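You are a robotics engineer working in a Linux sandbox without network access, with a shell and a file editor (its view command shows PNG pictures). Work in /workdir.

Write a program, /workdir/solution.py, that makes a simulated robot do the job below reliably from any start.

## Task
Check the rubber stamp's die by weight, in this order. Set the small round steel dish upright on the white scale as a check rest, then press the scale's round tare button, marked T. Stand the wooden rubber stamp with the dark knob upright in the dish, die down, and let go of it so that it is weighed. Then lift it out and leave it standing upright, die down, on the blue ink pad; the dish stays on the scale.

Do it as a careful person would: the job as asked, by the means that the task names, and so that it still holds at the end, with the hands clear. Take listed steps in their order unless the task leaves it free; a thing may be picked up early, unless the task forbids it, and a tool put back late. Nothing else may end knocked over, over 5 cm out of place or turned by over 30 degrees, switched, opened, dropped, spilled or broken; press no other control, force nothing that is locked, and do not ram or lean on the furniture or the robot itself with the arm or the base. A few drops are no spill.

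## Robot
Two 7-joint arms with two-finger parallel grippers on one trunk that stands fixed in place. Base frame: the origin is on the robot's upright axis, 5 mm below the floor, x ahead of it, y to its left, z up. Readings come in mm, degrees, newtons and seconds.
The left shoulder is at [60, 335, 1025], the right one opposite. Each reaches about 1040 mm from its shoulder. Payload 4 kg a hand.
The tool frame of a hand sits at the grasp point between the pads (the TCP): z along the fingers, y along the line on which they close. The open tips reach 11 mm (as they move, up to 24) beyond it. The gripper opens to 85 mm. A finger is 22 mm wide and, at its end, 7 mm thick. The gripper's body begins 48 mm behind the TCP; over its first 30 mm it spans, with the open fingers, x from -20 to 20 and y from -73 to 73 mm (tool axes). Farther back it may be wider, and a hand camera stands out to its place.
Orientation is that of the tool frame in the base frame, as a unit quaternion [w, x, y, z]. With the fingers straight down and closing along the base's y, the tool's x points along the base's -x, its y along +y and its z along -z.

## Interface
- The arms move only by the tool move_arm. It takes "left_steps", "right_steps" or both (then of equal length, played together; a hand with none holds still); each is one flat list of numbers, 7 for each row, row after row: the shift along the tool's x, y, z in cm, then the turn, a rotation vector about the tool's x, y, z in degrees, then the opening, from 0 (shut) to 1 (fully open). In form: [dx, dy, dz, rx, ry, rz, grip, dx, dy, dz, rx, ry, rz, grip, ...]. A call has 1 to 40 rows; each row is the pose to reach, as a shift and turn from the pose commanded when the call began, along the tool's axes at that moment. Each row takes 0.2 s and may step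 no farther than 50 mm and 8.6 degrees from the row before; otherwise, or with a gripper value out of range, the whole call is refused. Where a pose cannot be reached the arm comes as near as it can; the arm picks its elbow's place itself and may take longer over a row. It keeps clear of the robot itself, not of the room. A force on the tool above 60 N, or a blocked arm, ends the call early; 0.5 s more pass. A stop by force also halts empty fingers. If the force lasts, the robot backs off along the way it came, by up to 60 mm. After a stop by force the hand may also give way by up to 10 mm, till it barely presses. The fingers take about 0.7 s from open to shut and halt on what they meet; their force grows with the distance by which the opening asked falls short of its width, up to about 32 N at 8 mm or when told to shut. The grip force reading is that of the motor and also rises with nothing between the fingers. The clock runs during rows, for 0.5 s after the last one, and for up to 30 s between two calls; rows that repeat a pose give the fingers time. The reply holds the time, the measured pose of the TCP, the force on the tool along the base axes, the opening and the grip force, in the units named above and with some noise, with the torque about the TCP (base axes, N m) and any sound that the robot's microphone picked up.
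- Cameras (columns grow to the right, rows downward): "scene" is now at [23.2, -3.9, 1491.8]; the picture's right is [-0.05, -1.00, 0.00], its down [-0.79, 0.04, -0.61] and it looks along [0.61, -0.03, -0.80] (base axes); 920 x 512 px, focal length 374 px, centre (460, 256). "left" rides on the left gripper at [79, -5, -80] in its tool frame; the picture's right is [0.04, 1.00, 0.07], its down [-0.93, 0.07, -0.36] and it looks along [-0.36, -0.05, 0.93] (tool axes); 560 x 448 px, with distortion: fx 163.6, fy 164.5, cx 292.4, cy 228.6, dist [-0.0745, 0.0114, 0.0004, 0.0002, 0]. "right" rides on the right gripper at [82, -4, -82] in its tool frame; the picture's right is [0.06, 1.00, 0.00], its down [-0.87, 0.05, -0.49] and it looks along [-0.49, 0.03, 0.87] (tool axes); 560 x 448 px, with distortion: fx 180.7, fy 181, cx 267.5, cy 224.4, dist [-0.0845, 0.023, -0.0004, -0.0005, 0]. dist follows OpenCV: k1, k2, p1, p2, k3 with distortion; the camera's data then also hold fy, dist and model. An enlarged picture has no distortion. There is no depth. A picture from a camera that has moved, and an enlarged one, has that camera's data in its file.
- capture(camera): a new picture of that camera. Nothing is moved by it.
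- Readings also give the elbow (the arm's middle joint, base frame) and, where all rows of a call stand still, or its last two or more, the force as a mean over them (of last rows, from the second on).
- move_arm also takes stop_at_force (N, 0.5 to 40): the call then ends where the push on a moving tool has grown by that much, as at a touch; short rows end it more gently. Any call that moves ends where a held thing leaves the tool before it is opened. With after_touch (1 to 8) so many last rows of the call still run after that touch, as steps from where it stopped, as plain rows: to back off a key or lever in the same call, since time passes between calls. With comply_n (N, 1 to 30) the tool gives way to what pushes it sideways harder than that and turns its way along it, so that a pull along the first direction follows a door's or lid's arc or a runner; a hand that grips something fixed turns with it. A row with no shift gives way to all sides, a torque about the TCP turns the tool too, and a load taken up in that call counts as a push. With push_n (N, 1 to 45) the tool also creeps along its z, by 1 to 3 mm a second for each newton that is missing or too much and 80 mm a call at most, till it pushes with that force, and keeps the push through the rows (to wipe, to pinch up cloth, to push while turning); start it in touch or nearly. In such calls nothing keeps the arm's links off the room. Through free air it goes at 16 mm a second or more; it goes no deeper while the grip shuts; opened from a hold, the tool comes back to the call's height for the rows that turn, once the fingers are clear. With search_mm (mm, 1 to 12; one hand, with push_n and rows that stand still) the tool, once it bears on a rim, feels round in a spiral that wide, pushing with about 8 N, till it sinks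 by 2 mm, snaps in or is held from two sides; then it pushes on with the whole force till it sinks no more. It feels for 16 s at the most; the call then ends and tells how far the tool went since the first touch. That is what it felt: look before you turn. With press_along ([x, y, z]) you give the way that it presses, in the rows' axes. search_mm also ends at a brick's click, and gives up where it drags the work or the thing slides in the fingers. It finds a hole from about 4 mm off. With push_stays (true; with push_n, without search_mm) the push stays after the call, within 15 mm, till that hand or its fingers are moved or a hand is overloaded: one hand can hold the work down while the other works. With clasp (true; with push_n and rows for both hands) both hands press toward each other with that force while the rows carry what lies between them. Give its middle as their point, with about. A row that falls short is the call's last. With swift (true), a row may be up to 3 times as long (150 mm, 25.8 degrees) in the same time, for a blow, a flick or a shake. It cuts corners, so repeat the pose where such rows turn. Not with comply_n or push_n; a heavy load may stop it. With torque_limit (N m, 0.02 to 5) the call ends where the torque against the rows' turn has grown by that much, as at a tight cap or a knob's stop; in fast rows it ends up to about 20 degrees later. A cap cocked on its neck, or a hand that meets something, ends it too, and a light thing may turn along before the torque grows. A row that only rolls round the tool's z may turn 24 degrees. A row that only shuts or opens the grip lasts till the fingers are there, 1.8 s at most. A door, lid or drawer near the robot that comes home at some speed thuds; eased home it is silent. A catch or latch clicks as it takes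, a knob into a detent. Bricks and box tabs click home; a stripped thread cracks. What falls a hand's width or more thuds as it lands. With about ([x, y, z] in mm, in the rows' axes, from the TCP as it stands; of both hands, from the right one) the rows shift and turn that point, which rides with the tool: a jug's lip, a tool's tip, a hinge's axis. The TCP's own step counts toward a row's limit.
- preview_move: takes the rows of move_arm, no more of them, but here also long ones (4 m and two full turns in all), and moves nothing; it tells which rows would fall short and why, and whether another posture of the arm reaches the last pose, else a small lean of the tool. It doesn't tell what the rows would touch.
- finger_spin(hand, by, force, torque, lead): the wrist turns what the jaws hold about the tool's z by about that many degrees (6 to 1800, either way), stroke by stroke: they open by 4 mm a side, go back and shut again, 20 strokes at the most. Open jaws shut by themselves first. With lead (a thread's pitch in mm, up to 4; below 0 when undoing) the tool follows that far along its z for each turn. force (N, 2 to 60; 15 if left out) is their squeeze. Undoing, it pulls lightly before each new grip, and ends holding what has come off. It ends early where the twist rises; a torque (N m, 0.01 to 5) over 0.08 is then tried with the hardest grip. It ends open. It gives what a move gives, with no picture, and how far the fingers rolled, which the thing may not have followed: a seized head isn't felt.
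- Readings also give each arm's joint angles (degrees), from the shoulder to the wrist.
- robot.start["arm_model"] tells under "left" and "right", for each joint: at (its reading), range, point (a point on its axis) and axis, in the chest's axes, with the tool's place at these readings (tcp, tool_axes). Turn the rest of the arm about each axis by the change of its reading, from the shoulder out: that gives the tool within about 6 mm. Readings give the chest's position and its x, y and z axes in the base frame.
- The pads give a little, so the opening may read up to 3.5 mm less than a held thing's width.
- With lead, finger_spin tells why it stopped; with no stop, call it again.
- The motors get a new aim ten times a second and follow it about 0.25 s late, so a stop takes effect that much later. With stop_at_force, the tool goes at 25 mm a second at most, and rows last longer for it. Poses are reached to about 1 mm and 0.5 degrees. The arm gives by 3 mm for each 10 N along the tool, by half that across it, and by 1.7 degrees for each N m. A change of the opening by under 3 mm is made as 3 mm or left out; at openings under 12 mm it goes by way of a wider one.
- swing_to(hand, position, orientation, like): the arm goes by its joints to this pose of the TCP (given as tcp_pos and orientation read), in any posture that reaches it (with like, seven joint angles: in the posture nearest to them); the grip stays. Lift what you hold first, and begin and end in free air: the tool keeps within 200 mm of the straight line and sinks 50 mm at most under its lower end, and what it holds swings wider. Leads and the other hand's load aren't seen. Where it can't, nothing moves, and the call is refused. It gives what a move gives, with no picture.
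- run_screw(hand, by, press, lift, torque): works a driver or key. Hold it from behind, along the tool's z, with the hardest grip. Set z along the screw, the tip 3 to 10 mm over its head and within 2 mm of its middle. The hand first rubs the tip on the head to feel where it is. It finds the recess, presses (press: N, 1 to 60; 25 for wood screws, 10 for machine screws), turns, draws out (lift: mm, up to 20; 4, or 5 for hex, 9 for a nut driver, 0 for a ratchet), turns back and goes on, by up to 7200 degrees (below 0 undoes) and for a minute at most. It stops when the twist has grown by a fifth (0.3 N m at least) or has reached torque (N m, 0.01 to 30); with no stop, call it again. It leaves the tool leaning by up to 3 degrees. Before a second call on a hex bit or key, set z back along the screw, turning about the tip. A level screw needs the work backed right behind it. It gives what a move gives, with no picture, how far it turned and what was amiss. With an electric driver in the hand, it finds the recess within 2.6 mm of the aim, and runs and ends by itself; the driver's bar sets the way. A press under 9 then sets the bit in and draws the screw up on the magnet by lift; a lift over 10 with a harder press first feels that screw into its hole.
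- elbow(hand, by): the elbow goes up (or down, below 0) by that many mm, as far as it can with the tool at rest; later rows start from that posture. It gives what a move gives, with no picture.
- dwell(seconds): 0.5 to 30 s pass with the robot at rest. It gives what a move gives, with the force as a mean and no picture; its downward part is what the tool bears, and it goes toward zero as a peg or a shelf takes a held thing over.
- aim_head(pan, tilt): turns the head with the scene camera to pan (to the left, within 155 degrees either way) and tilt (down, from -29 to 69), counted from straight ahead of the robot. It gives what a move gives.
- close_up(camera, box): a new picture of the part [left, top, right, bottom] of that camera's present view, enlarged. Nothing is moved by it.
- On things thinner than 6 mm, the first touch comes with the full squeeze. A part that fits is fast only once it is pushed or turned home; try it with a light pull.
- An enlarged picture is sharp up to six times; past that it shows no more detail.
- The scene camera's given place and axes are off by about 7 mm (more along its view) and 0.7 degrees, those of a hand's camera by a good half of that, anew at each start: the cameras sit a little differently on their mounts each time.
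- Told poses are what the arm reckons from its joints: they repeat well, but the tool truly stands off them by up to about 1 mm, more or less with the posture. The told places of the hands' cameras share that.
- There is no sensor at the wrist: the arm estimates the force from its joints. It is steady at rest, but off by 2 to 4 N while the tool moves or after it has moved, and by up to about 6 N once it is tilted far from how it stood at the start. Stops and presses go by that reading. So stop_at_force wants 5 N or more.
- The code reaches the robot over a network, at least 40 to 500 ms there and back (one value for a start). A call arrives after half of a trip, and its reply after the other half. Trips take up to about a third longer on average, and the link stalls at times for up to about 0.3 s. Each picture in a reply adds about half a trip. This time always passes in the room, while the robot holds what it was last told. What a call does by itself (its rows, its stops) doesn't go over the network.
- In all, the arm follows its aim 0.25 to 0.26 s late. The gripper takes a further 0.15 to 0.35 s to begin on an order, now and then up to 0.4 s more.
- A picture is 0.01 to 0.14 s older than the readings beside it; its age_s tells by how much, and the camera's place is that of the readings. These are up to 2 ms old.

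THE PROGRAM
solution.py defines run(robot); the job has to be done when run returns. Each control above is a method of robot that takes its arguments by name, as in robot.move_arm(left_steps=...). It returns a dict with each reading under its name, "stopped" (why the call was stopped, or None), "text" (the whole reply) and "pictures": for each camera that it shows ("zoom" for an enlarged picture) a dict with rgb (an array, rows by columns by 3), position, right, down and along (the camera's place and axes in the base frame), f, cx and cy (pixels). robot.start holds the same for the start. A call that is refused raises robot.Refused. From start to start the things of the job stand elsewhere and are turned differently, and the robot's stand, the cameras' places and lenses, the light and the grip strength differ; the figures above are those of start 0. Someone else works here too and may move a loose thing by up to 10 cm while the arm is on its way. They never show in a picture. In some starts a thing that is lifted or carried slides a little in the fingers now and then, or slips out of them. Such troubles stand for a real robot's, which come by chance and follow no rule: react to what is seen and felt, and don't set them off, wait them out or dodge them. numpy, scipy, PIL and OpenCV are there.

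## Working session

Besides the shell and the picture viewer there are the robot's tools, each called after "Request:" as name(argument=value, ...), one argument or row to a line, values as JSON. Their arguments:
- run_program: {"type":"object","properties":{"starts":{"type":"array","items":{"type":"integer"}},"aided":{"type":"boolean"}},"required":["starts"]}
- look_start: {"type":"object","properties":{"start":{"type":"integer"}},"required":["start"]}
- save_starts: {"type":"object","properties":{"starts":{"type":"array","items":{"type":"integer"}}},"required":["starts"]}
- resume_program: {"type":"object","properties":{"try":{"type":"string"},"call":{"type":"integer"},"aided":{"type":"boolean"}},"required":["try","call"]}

Start 0 reads:
time: 0.0
left_tcp_pos: [523.6, 147.2, 1022.4]
left_orientation: [0.001, 0.0, 1.0, 0.0]
left_wrist_force: [0.0, 0.0, 0.0]
left_wrist_torque: [0.0, 0.0, 0.0]
left_opening: 85.2
left_gripper_force: 0.1
left_joint angles: [-1.1, 32.2, -39.7, 74.5, 20.2, 80.2, 142.5]
left_elbow: [280.8, 341.0, 1382.9]
right_tcp_pos: [461.2, -287.7, 1077.7]
right_orientation: [0.002, 0.0, 1.0, 0.0]
right_wrist_force: [0.0, 0.0, 0.0]
right_wrist_torque: [0.0, 0.0, 0.0]
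right_opening: 85.2
right_gripper_force: 0.1
right_joint angles: [-41.4, 29.9, -77.5, 84.6, 29.3, 88.4, 144.9]
right_elbow: [205.9, -472.9, 1393.1]
chest position: [-0.1, -0.1, 1024.8]
chest axes: [[1.0, -0.0004, 0.0], [0.0004, 1.0, 0.0], [0.0, 0.0, 1.0]]
head pan, tilt: [-2.8, 52.7]
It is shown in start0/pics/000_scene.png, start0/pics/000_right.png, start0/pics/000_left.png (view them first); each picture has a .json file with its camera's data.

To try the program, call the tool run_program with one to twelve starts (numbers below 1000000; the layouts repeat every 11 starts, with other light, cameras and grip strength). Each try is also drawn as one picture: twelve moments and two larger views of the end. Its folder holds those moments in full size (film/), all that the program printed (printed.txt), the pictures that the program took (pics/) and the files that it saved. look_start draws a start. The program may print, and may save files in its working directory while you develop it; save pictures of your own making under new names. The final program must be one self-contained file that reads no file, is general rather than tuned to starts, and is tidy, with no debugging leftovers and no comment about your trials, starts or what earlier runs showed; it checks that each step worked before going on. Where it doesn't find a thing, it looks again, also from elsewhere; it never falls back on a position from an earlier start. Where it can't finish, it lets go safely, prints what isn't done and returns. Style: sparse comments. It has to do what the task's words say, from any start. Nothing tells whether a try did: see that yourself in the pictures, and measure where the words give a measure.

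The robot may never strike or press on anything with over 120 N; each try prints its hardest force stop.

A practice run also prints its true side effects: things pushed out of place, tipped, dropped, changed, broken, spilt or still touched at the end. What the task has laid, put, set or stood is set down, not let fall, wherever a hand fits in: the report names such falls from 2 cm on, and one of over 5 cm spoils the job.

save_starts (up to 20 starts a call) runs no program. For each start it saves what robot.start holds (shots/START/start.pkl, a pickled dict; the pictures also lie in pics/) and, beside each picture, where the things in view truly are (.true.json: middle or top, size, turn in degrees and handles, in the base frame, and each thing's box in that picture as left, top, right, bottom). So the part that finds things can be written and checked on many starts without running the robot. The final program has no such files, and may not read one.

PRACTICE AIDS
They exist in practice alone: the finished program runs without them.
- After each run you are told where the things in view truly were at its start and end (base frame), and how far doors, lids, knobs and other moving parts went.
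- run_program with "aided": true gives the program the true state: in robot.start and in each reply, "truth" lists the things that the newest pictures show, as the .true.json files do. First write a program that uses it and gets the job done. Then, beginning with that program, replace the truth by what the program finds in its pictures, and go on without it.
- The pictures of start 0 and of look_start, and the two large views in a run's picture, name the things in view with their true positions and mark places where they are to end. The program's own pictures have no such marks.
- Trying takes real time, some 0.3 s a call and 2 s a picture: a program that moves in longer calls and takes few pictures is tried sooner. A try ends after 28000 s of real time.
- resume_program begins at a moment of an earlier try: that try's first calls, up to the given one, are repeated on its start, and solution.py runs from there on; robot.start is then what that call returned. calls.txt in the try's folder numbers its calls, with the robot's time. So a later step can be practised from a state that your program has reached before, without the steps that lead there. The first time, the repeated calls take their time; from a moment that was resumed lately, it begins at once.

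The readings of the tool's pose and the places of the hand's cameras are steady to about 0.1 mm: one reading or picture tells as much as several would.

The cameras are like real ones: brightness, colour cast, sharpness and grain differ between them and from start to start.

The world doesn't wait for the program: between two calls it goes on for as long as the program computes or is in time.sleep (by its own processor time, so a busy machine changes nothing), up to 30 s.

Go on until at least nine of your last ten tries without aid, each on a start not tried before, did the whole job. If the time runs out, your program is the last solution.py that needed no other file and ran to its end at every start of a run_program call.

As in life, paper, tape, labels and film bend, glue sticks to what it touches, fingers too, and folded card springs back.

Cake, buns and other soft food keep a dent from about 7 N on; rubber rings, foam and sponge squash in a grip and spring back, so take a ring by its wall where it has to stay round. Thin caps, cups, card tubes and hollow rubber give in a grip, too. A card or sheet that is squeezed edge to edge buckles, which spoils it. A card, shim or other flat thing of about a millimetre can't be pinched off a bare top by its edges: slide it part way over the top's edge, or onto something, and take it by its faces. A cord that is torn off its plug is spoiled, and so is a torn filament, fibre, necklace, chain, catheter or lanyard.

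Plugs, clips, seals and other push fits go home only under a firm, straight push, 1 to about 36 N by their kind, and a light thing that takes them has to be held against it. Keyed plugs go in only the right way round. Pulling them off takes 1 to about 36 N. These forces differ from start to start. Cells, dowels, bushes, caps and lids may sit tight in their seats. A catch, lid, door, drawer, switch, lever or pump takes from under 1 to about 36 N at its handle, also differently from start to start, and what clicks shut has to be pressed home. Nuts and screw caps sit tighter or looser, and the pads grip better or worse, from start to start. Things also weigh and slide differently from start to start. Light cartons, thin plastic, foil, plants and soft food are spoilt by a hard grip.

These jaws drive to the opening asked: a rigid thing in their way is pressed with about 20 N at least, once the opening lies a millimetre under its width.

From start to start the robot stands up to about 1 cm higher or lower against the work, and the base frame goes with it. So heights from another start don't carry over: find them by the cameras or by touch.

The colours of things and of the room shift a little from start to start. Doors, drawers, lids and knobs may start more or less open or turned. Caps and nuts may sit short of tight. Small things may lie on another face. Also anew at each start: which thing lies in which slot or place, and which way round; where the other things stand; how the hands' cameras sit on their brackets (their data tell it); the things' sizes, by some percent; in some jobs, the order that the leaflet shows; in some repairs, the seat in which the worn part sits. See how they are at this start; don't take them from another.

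```bash
cd /workdir; ls -laR . | head -60; cat start0/pics/*.json
```

```text
.:
total 16
drwxr-xr-x  4 agent agent 4096 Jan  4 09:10 .
drwxr-xr-x 22 root  root  4096 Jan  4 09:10 ..
drwxr-xr-x  2 agent agent 4096 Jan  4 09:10 pics
drwxr-xr-x  3 agent agent 4096 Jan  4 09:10 start0

./pics:
total 8
drwxr-xr-x 2 agent agent 4096 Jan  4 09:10 .
drwxr-xr-x 4 agent agent 4096 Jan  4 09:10 ..

./start0:
total 12
drwxr-xr-x 3 agent agent 4096 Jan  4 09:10 .
drwxr-xr-x 4 agent agent 4096 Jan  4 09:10 ..
drwxr-xr-x 2 agent agent 4096 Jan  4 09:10 pics

./start0/pics:
total 1396
drwxr-xr-x 2 agent agent   4096 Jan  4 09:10 .
drwxr-xr-x 3 agent agent   4096 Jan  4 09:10 ..
-rw-r--r-- 1 agent agent    276 Jan  1  1970 000_left.json
-rw-r--r-- 1 agent agent 335454 Jan  1  1970 000_left.png
-rw-r--r-- 1 agent agent    274 Jan  1  1970 000_right.json
-rw-r--r-- 1 agent agent 327932 Jan  1  1970 000_right.png
-rw-r--r-- 1 agent agent    193 Jan  1  1970 000_scene.json
-rw-r--r-- 1 agent agent 738015 Jan  1  1970 000_scene.png
{"position": [445.1, 141.5, 1104.0], "right": [-0.0435, 0.9962, -0.0749], "down": [0.9318, 0.0676, 0.3567], "along": [0.3604, -0.0543, -0.9312], "f": 163.6, "cx": 292.4, "cy": 228.6, "fy": 164.5, "dist": [-0.0745, 0.0114, 0.0004, 0.0002, 0], "model": "radial", "age_s": 0.041}{"position": [378.5, -292.3, 1160.0], "right": [-0.057, 0.9983, -0.0007], "down": [0.8688, 0.05, 0.4927], "along": [0.4918, 0.0275, -0.8703], "f": 180.7, "cx": 267.5, "cy": 224.4, "fy": 181.0, "dist": [-0.0845, 0.023, -0.0004, -0.0005, 0], "model": "radial", "age_s": 0.056}{"position": [23.2, -3.9, 1491.8], "right": [-0.049, -0.9988, 0.0], "down": [-0.7946, 0.039, -0.6059], "along": [0.6052, -0.0297, -0.7955], "f": 373.5, "cx": 460.0, "cy": 256.0, "age_s": 0.024}
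```

View /workdir/start0/pics/000_scene.png

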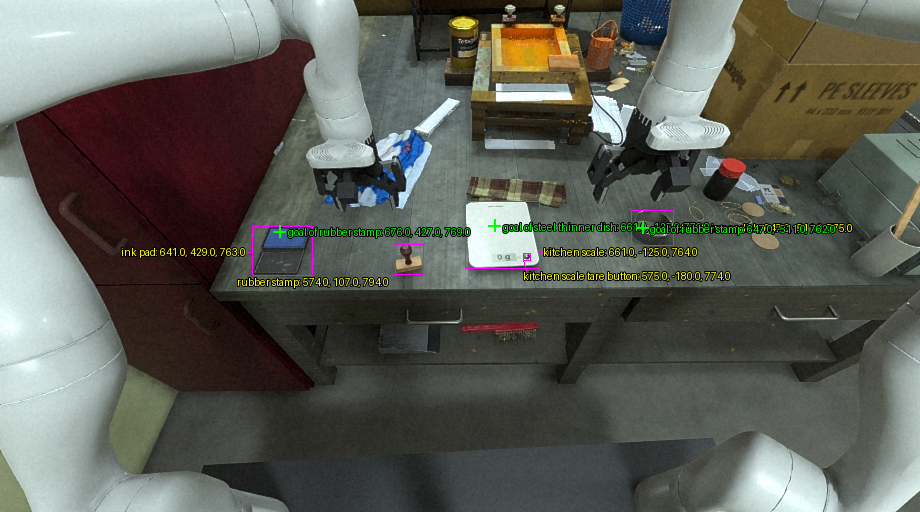

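View /workdir/start0/pics/000_right.png

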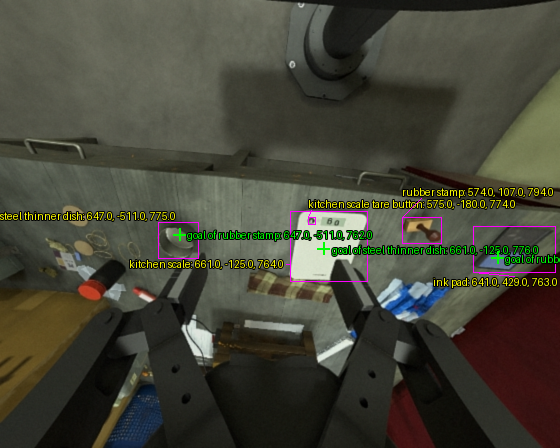

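View /workdir/start0/pics/000_left.png

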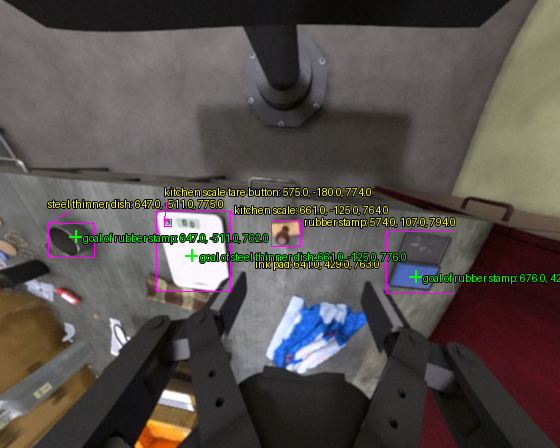

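Request:
save_starts(
  starts=[0,1,2,3,4,5,6,7,8,9,10,11,12,13,14,15,16,17,18,19],
)

```text
shots/0: start.pkl, pics/000_scene.true.json, pics/000_right.true.json, pics/000_left.true.json
shots/1: start.pkl, pics/000_scene.true.json, pics/000_right.true.json, pics/000_left.true.json
shots/2: start.pkl, pics/000_scene.true.json, pics/000_right.true.json, pics/000_left.true.json
shots/3: start.pkl, pics/000_scene.true.json, pics/000_right.true.json, pics/000_left.true.json
shots/4: start.pkl, pics/000_scene.true.json, pics/000_right.true.json, pics/000_left.true.json
shots/5: start.pkl, pics/000_scene.true.json, pics/000_right.true.json, pics/000_left.true.json
shots/6: start.pkl, pics/000_scene.true.json, pics/000_right.true.json, pics/000_left.true.json
shots/7: start.pkl, pics/000_scene.true.json, pics/000_right.true.json, pics/000_left.true.json
shots/8: start.pkl, pics/000_scene.true.json, pics/000_right.true.json, pics/000_left.true.json
shots/9: start.pkl, pics/000_scene.true.json, pics/000_right.true.json, pics/000_left.true.json
shots/10: start.pkl, pics/000_scene.true.json, pics/000_right.true.json, pics/000_left.true.json
shots/11: start.pkl, pics/000_scene.true.json, pics/000_right.true.json, pics/000_left.true.json
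shots/12: start.pkl, pics/000_scene.true.json, pics/000_right.true.json, pics/000_left.true.json
shots/13: start.pkl, pics/000_scene.true.json, pics/000_right.true.json, pics/000_left.true.json
shots/14: start.pkl, pics/000_scene.true.json, pics/000_right.true.json, pics/000_left.true.json
shots/15: start.pkl, pics/000_scene.true.json, pics/000_right.true.json, pics/000_left.true.json
shots/16: start.pkl, pics/000_scene.true.json, pics/000_right.true.json, pics/000_left.true.json
shots/17: start.pkl, pics/000_scene.true.json, pics/000_right.true.json, pics/000_left.true.json
shots/18: start.pkl, pics/000_scene.true.json, pics/000_right.true.json, pics/000_left.true.json
shots/19: start.pkl, pics/000_scene.true.json, pics/000_right.true.json, pics/000_left.true.json
```

```bash
cd /workdir; ls shots/0 shots/0/pics; cat shots/0/pics/000_scene.true.json; echo; python3 -c "
import pickle
d=pickle.load(open('shots/0/start.pkl','rb'))
for k,v in d.items():
    if k=='pictures':
        for c,p in v.items(): print(c,{a:(b if a!='rgb' else b.shape) for a,b in p.items()})
    else: print(k,repr(v))
"; nproc; python3 -V; python3 -c "import cv2,scipy,numpy;print(cv2.__version__,scipy.__version__,numpy.__version__)"; pip list 2>/dev/null
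```

```text
shots/0:
pics
start.pkl

shots/0/pics:
000_left.json
000_left.png
000_left.true.json
000_right.json
000_right.png
000_right.true.json
000_scene.json
000_scene.png
000_scene.true.json
{"time_s": 0.0, "things": [{"name": "steel thinner dish", "centre": [647.0, -511.0, 775.0], "size": [90.0, 88.0, 40.0], "yaw": -57.0, "tilt": 0, "foot_top_z": [755.0, 796.0], "box": [631, 210, 673, 245]}, {"name": "kitchen scale", "centre": [661.0, -125.0, 764.0], "size": [170.0, 220.0, 18.0], "yaw": -90.0, "tilt": 0, "foot_top_z": [755.0, 773.0], "box": [465, 201, 539, 268]}, {"name": "kitchen scale tare button", "centre": [575.0, -180.0, 774.0], "handles": [[575.0, -180.0, 776.0]], "moves": "slides", "axis": [0.0, 0.0, -1.0], "now": -0.0, "shut_open": [0.0, 2.0], "box": [523, 253, 530, 260]}, {"name": "rubber stamp", "centre": [574.0, 107.0, 794.0], "size": [62.0, 30.0, 78.0], "yaw": 100.0, "tilt": 0, "foot_top_z": [755.0, 833.0], "box": [395, 244, 423, 274]}, {"name": "ink pad", "top": [676.0, 427.0, 769.0], "size": [96.0, 58.0], "yaw": 87.0}, {"name": "ink pad", "centre": [641.0, 429.0, 763.0], "size": [110.0, 144.0, 16.0], "yaw": 87.0, "tilt": 0, "foot_top_z": [755.0, 771.0], "box": [252, 226, 312, 275]}]}
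stopped None
text 'time: 0.0\nleft_tcp_pos: [523.6, 147.2, 1022.4]\nleft_orientation: [0.001, 0.0, 1.0, 0.0]\nleft_wrist_force: [0.0, 0.0, 0.0]\nleft_wrist_torque: [0.0, 0.0, 0.0]\nleft_opening: 85.2\nleft_gripper_force: 0.1\nleft_joint angles: [-1.1, 32.2, -39.7, 74.5, 20.2, 80.2, 142.5]\nleft_elbow: [280.8, 341.0, 1382.9]\nright_tcp_pos: [461.2, -287.7, 1077.7]\nright_orientation: [0.002, 0.0, 1.0, 0.0]\nright_wrist_force: [0.0, 0.0, 0.0]\nright_wrist_torque: [0.0, 0.0, 0.0]\nright_opening: 85.2\nright_gripper_force: 0.1\nright_joint angles: [-41.4, 29.9, -77.5, 84.6, 29.3, 88.4, 144.9]\nright_elbow: [205.9, -472.9, 1393.1]\nchest position: [-0.1, -0.1, 1024.8]\nchest axes: [[1.0, -0.0004, 0.0], [0.0004, 1.0, 0.0], [0.0, 0.0, 1.0]]\nhead pan, tilt: [-2.8, 52.7]'
time 0.0
left_tcp_pos [523.6, 147.2, 1022.4]
left_orientation [0.001, 0.0, 1.0, 0.0]
left_wrist_force [0.0, 0.0, 0.0]
left_wrist_torque [0.0, 0.0, 0.0]
left_opening 85.2
left_gripper_force 0.1
left_joint angles [-1.1, 32.2, -39.7, 74.5, 20.2, 80.2, 142.5]
left_elbow [280.8, 341.0, 1382.9]
right_tcp_pos [461.2, -287.7, 1077.7]
right_orientation [0.002, 0.0, 1.0, 0.0]
right_wrist_force [0.0, 0.0, 0.0]
right_wrist_torque [0.0, 0.0, 0.0]
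right_opening 85.2
right_gripper_force 0.1
right_joint angles [-41.4, 29.9, -77.5, 84.6, 29.3, 88.4, 144.9]
right_elbow [205.9, -472.9, 1393.1]
chest position [-0.1, -0.1, 1024.8]
chest axes [[1.0, -0.0004, 0.0], [0.0004, 1.0, 0.0], [0.0, 0.0, 1.0]]
head pan, tilt [-2.8, 52.7]
scene {'position': array([  23.2,   -3.9, 1491.8]), 'right': array([-0.049 , -0.9988,  0.    ]), 'down': array([-0.7946,  0.039 , -0.6059]), 'along': array([ 0.6052, -0.0297, -0.7955]), 'f': 373.5, 'cx': 460.0, 'cy': 256.0, 'age_s': 0.024, 'rgb': (512, 920, 3)}
right {'position': array([ 378.5, -292.3, 1160. ]), 'right': array([-5.700e-02,  9.983e-01, -7.000e-04]), 'down': array([0.8688, 0.05  , 0.4927]), 'along': array([ 0.4918,  0.0275, -0.8703]), 'f': 180.7, 'cx': 267.5, 'cy': 224.4, 'fy': 181.0, 'dist': array([-0.0845,  0.023 , -0.0004, -0.0005,  0.    ]), 'model': 'radial', 'age_s': 0.056, 'rgb': (448, 560, 3)}
left {'position': array([ 445.1,  141.5, 1104. ]), 'right': array([-0.0435,  0.9962, -0.0749]), 'down': array([0.9318, 0.0676, 0.3567]), 'along': array([ 0.3604, -0.0543, -0.9312]), 'f': 163.6, 'cx': 292.4, 'cy': 228.6, 'fy': 164.5, 'dist': array([-0.0745,  0.0114,  0.0004,  0.0002,  0.    ]), 'model': 'radial', 'age_s': 0.041, 'rgb': (448, 560, 3)}
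arm_model {'left': {'at': [-1.13, 32.22, -39.65, 74.46, 20.25, 80.22, 142.54], 'range': [[-175.0, 175.0], [-126.0, 126.0], [-175.0, 175.0], [2.0, 145.0], [-175.0, 175.0], [-117.0, 117.0], [-175.0, 175.0]], 'point': [[60.0, 330.0, -128.4], [59.9, 335.4, 0.0], [171.9, 344.0, 178.0], [280.7, 341.2, 358.1], [440.4, 211.3, 325.1], [523.2, 147.6, 307.2], [523.3, 147.5, 139.8]], 'axis': [[0.0, 0.0, -1.0], [-0.0197, 0.9998, 0.0], [0.5331, 0.0105, 0.846], [0.5246, 0.7804, -0.3402], [0.7824, -0.5995, -0.1688], [0.6084, 0.7937, 0.001], [0.0014, 0.0001, -1.0]], 'slides': [False, False, False, False, False, False, False], 'tcp': [523.5, 147.5, -2.3], 'tool_axes': [[-1.0, 0.0003, -0.0014], [0.0003, 1.0, 0.0001], [0.0014, 0.0001, -1.0]]}, 'right': {'at': [-41.42, 29.94, -77.54, 84.65, 29.32, 88.37, 144.87], 'range': [[-175.0, 175.0], [-126.0, 126.0], [-175.0, 175.0], [2.0, 145.0], [-175.0, 175.0], [-117.0, 117.0], [-175.0, 175.0]], 'point': [[60.0, -330.0, -128.4], [56.4, -334.0, 0.0], [131.0, -408.3, 182.3], [206.6, -473.1, 367.7], [373.9, -348.7, 365.3], [460.4, -287.6, 362.5], [460.8, -287.6, 195.1]], 'axis': [[0.0, 0.0, 1.0], [0.6616, 0.7499, 0.0], [-0.3743, 0.3302, -0.8665], [-0.4917, 0.7216, 0.4874], [-0.8177, -0.5751, 0.0264], [-0.5753, 0.8179, -0.0025], [-0.0032, 0.0008, 1.0]], 'slides': [False, False, False, False, False, False, False], 'tcp': [461.3, -287.7, 53.0], 'tool_axes': [[-1.0, 0.0001, -0.0032], [0.0001, 1.0, -0.0008], [0.0032, -0.0008, -1.0]]}}
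2
Python 3.13.15
4.12.0 1.16.1 2.3.5
```

```bash
cd /workdir; mkdir -p v; python3 -c "
import cv2,numpy as np
for k,rng in enumerate([range(0,6),range(6,12)]):
    ims=[cv2.imread(f'shots/{i}/pics/000_scene.png') for i in rng]
    for i,im in zip(rng,ims): cv2.putText(im,str(i),(10,30),0,1,(0,255,255),2)
    cv2.imwrite(f'v/m{k}.png',np.vstack([np.hstack(ims[j:j+2]) for j in (0,2,4)]))
"
```

```text
(no output)
```

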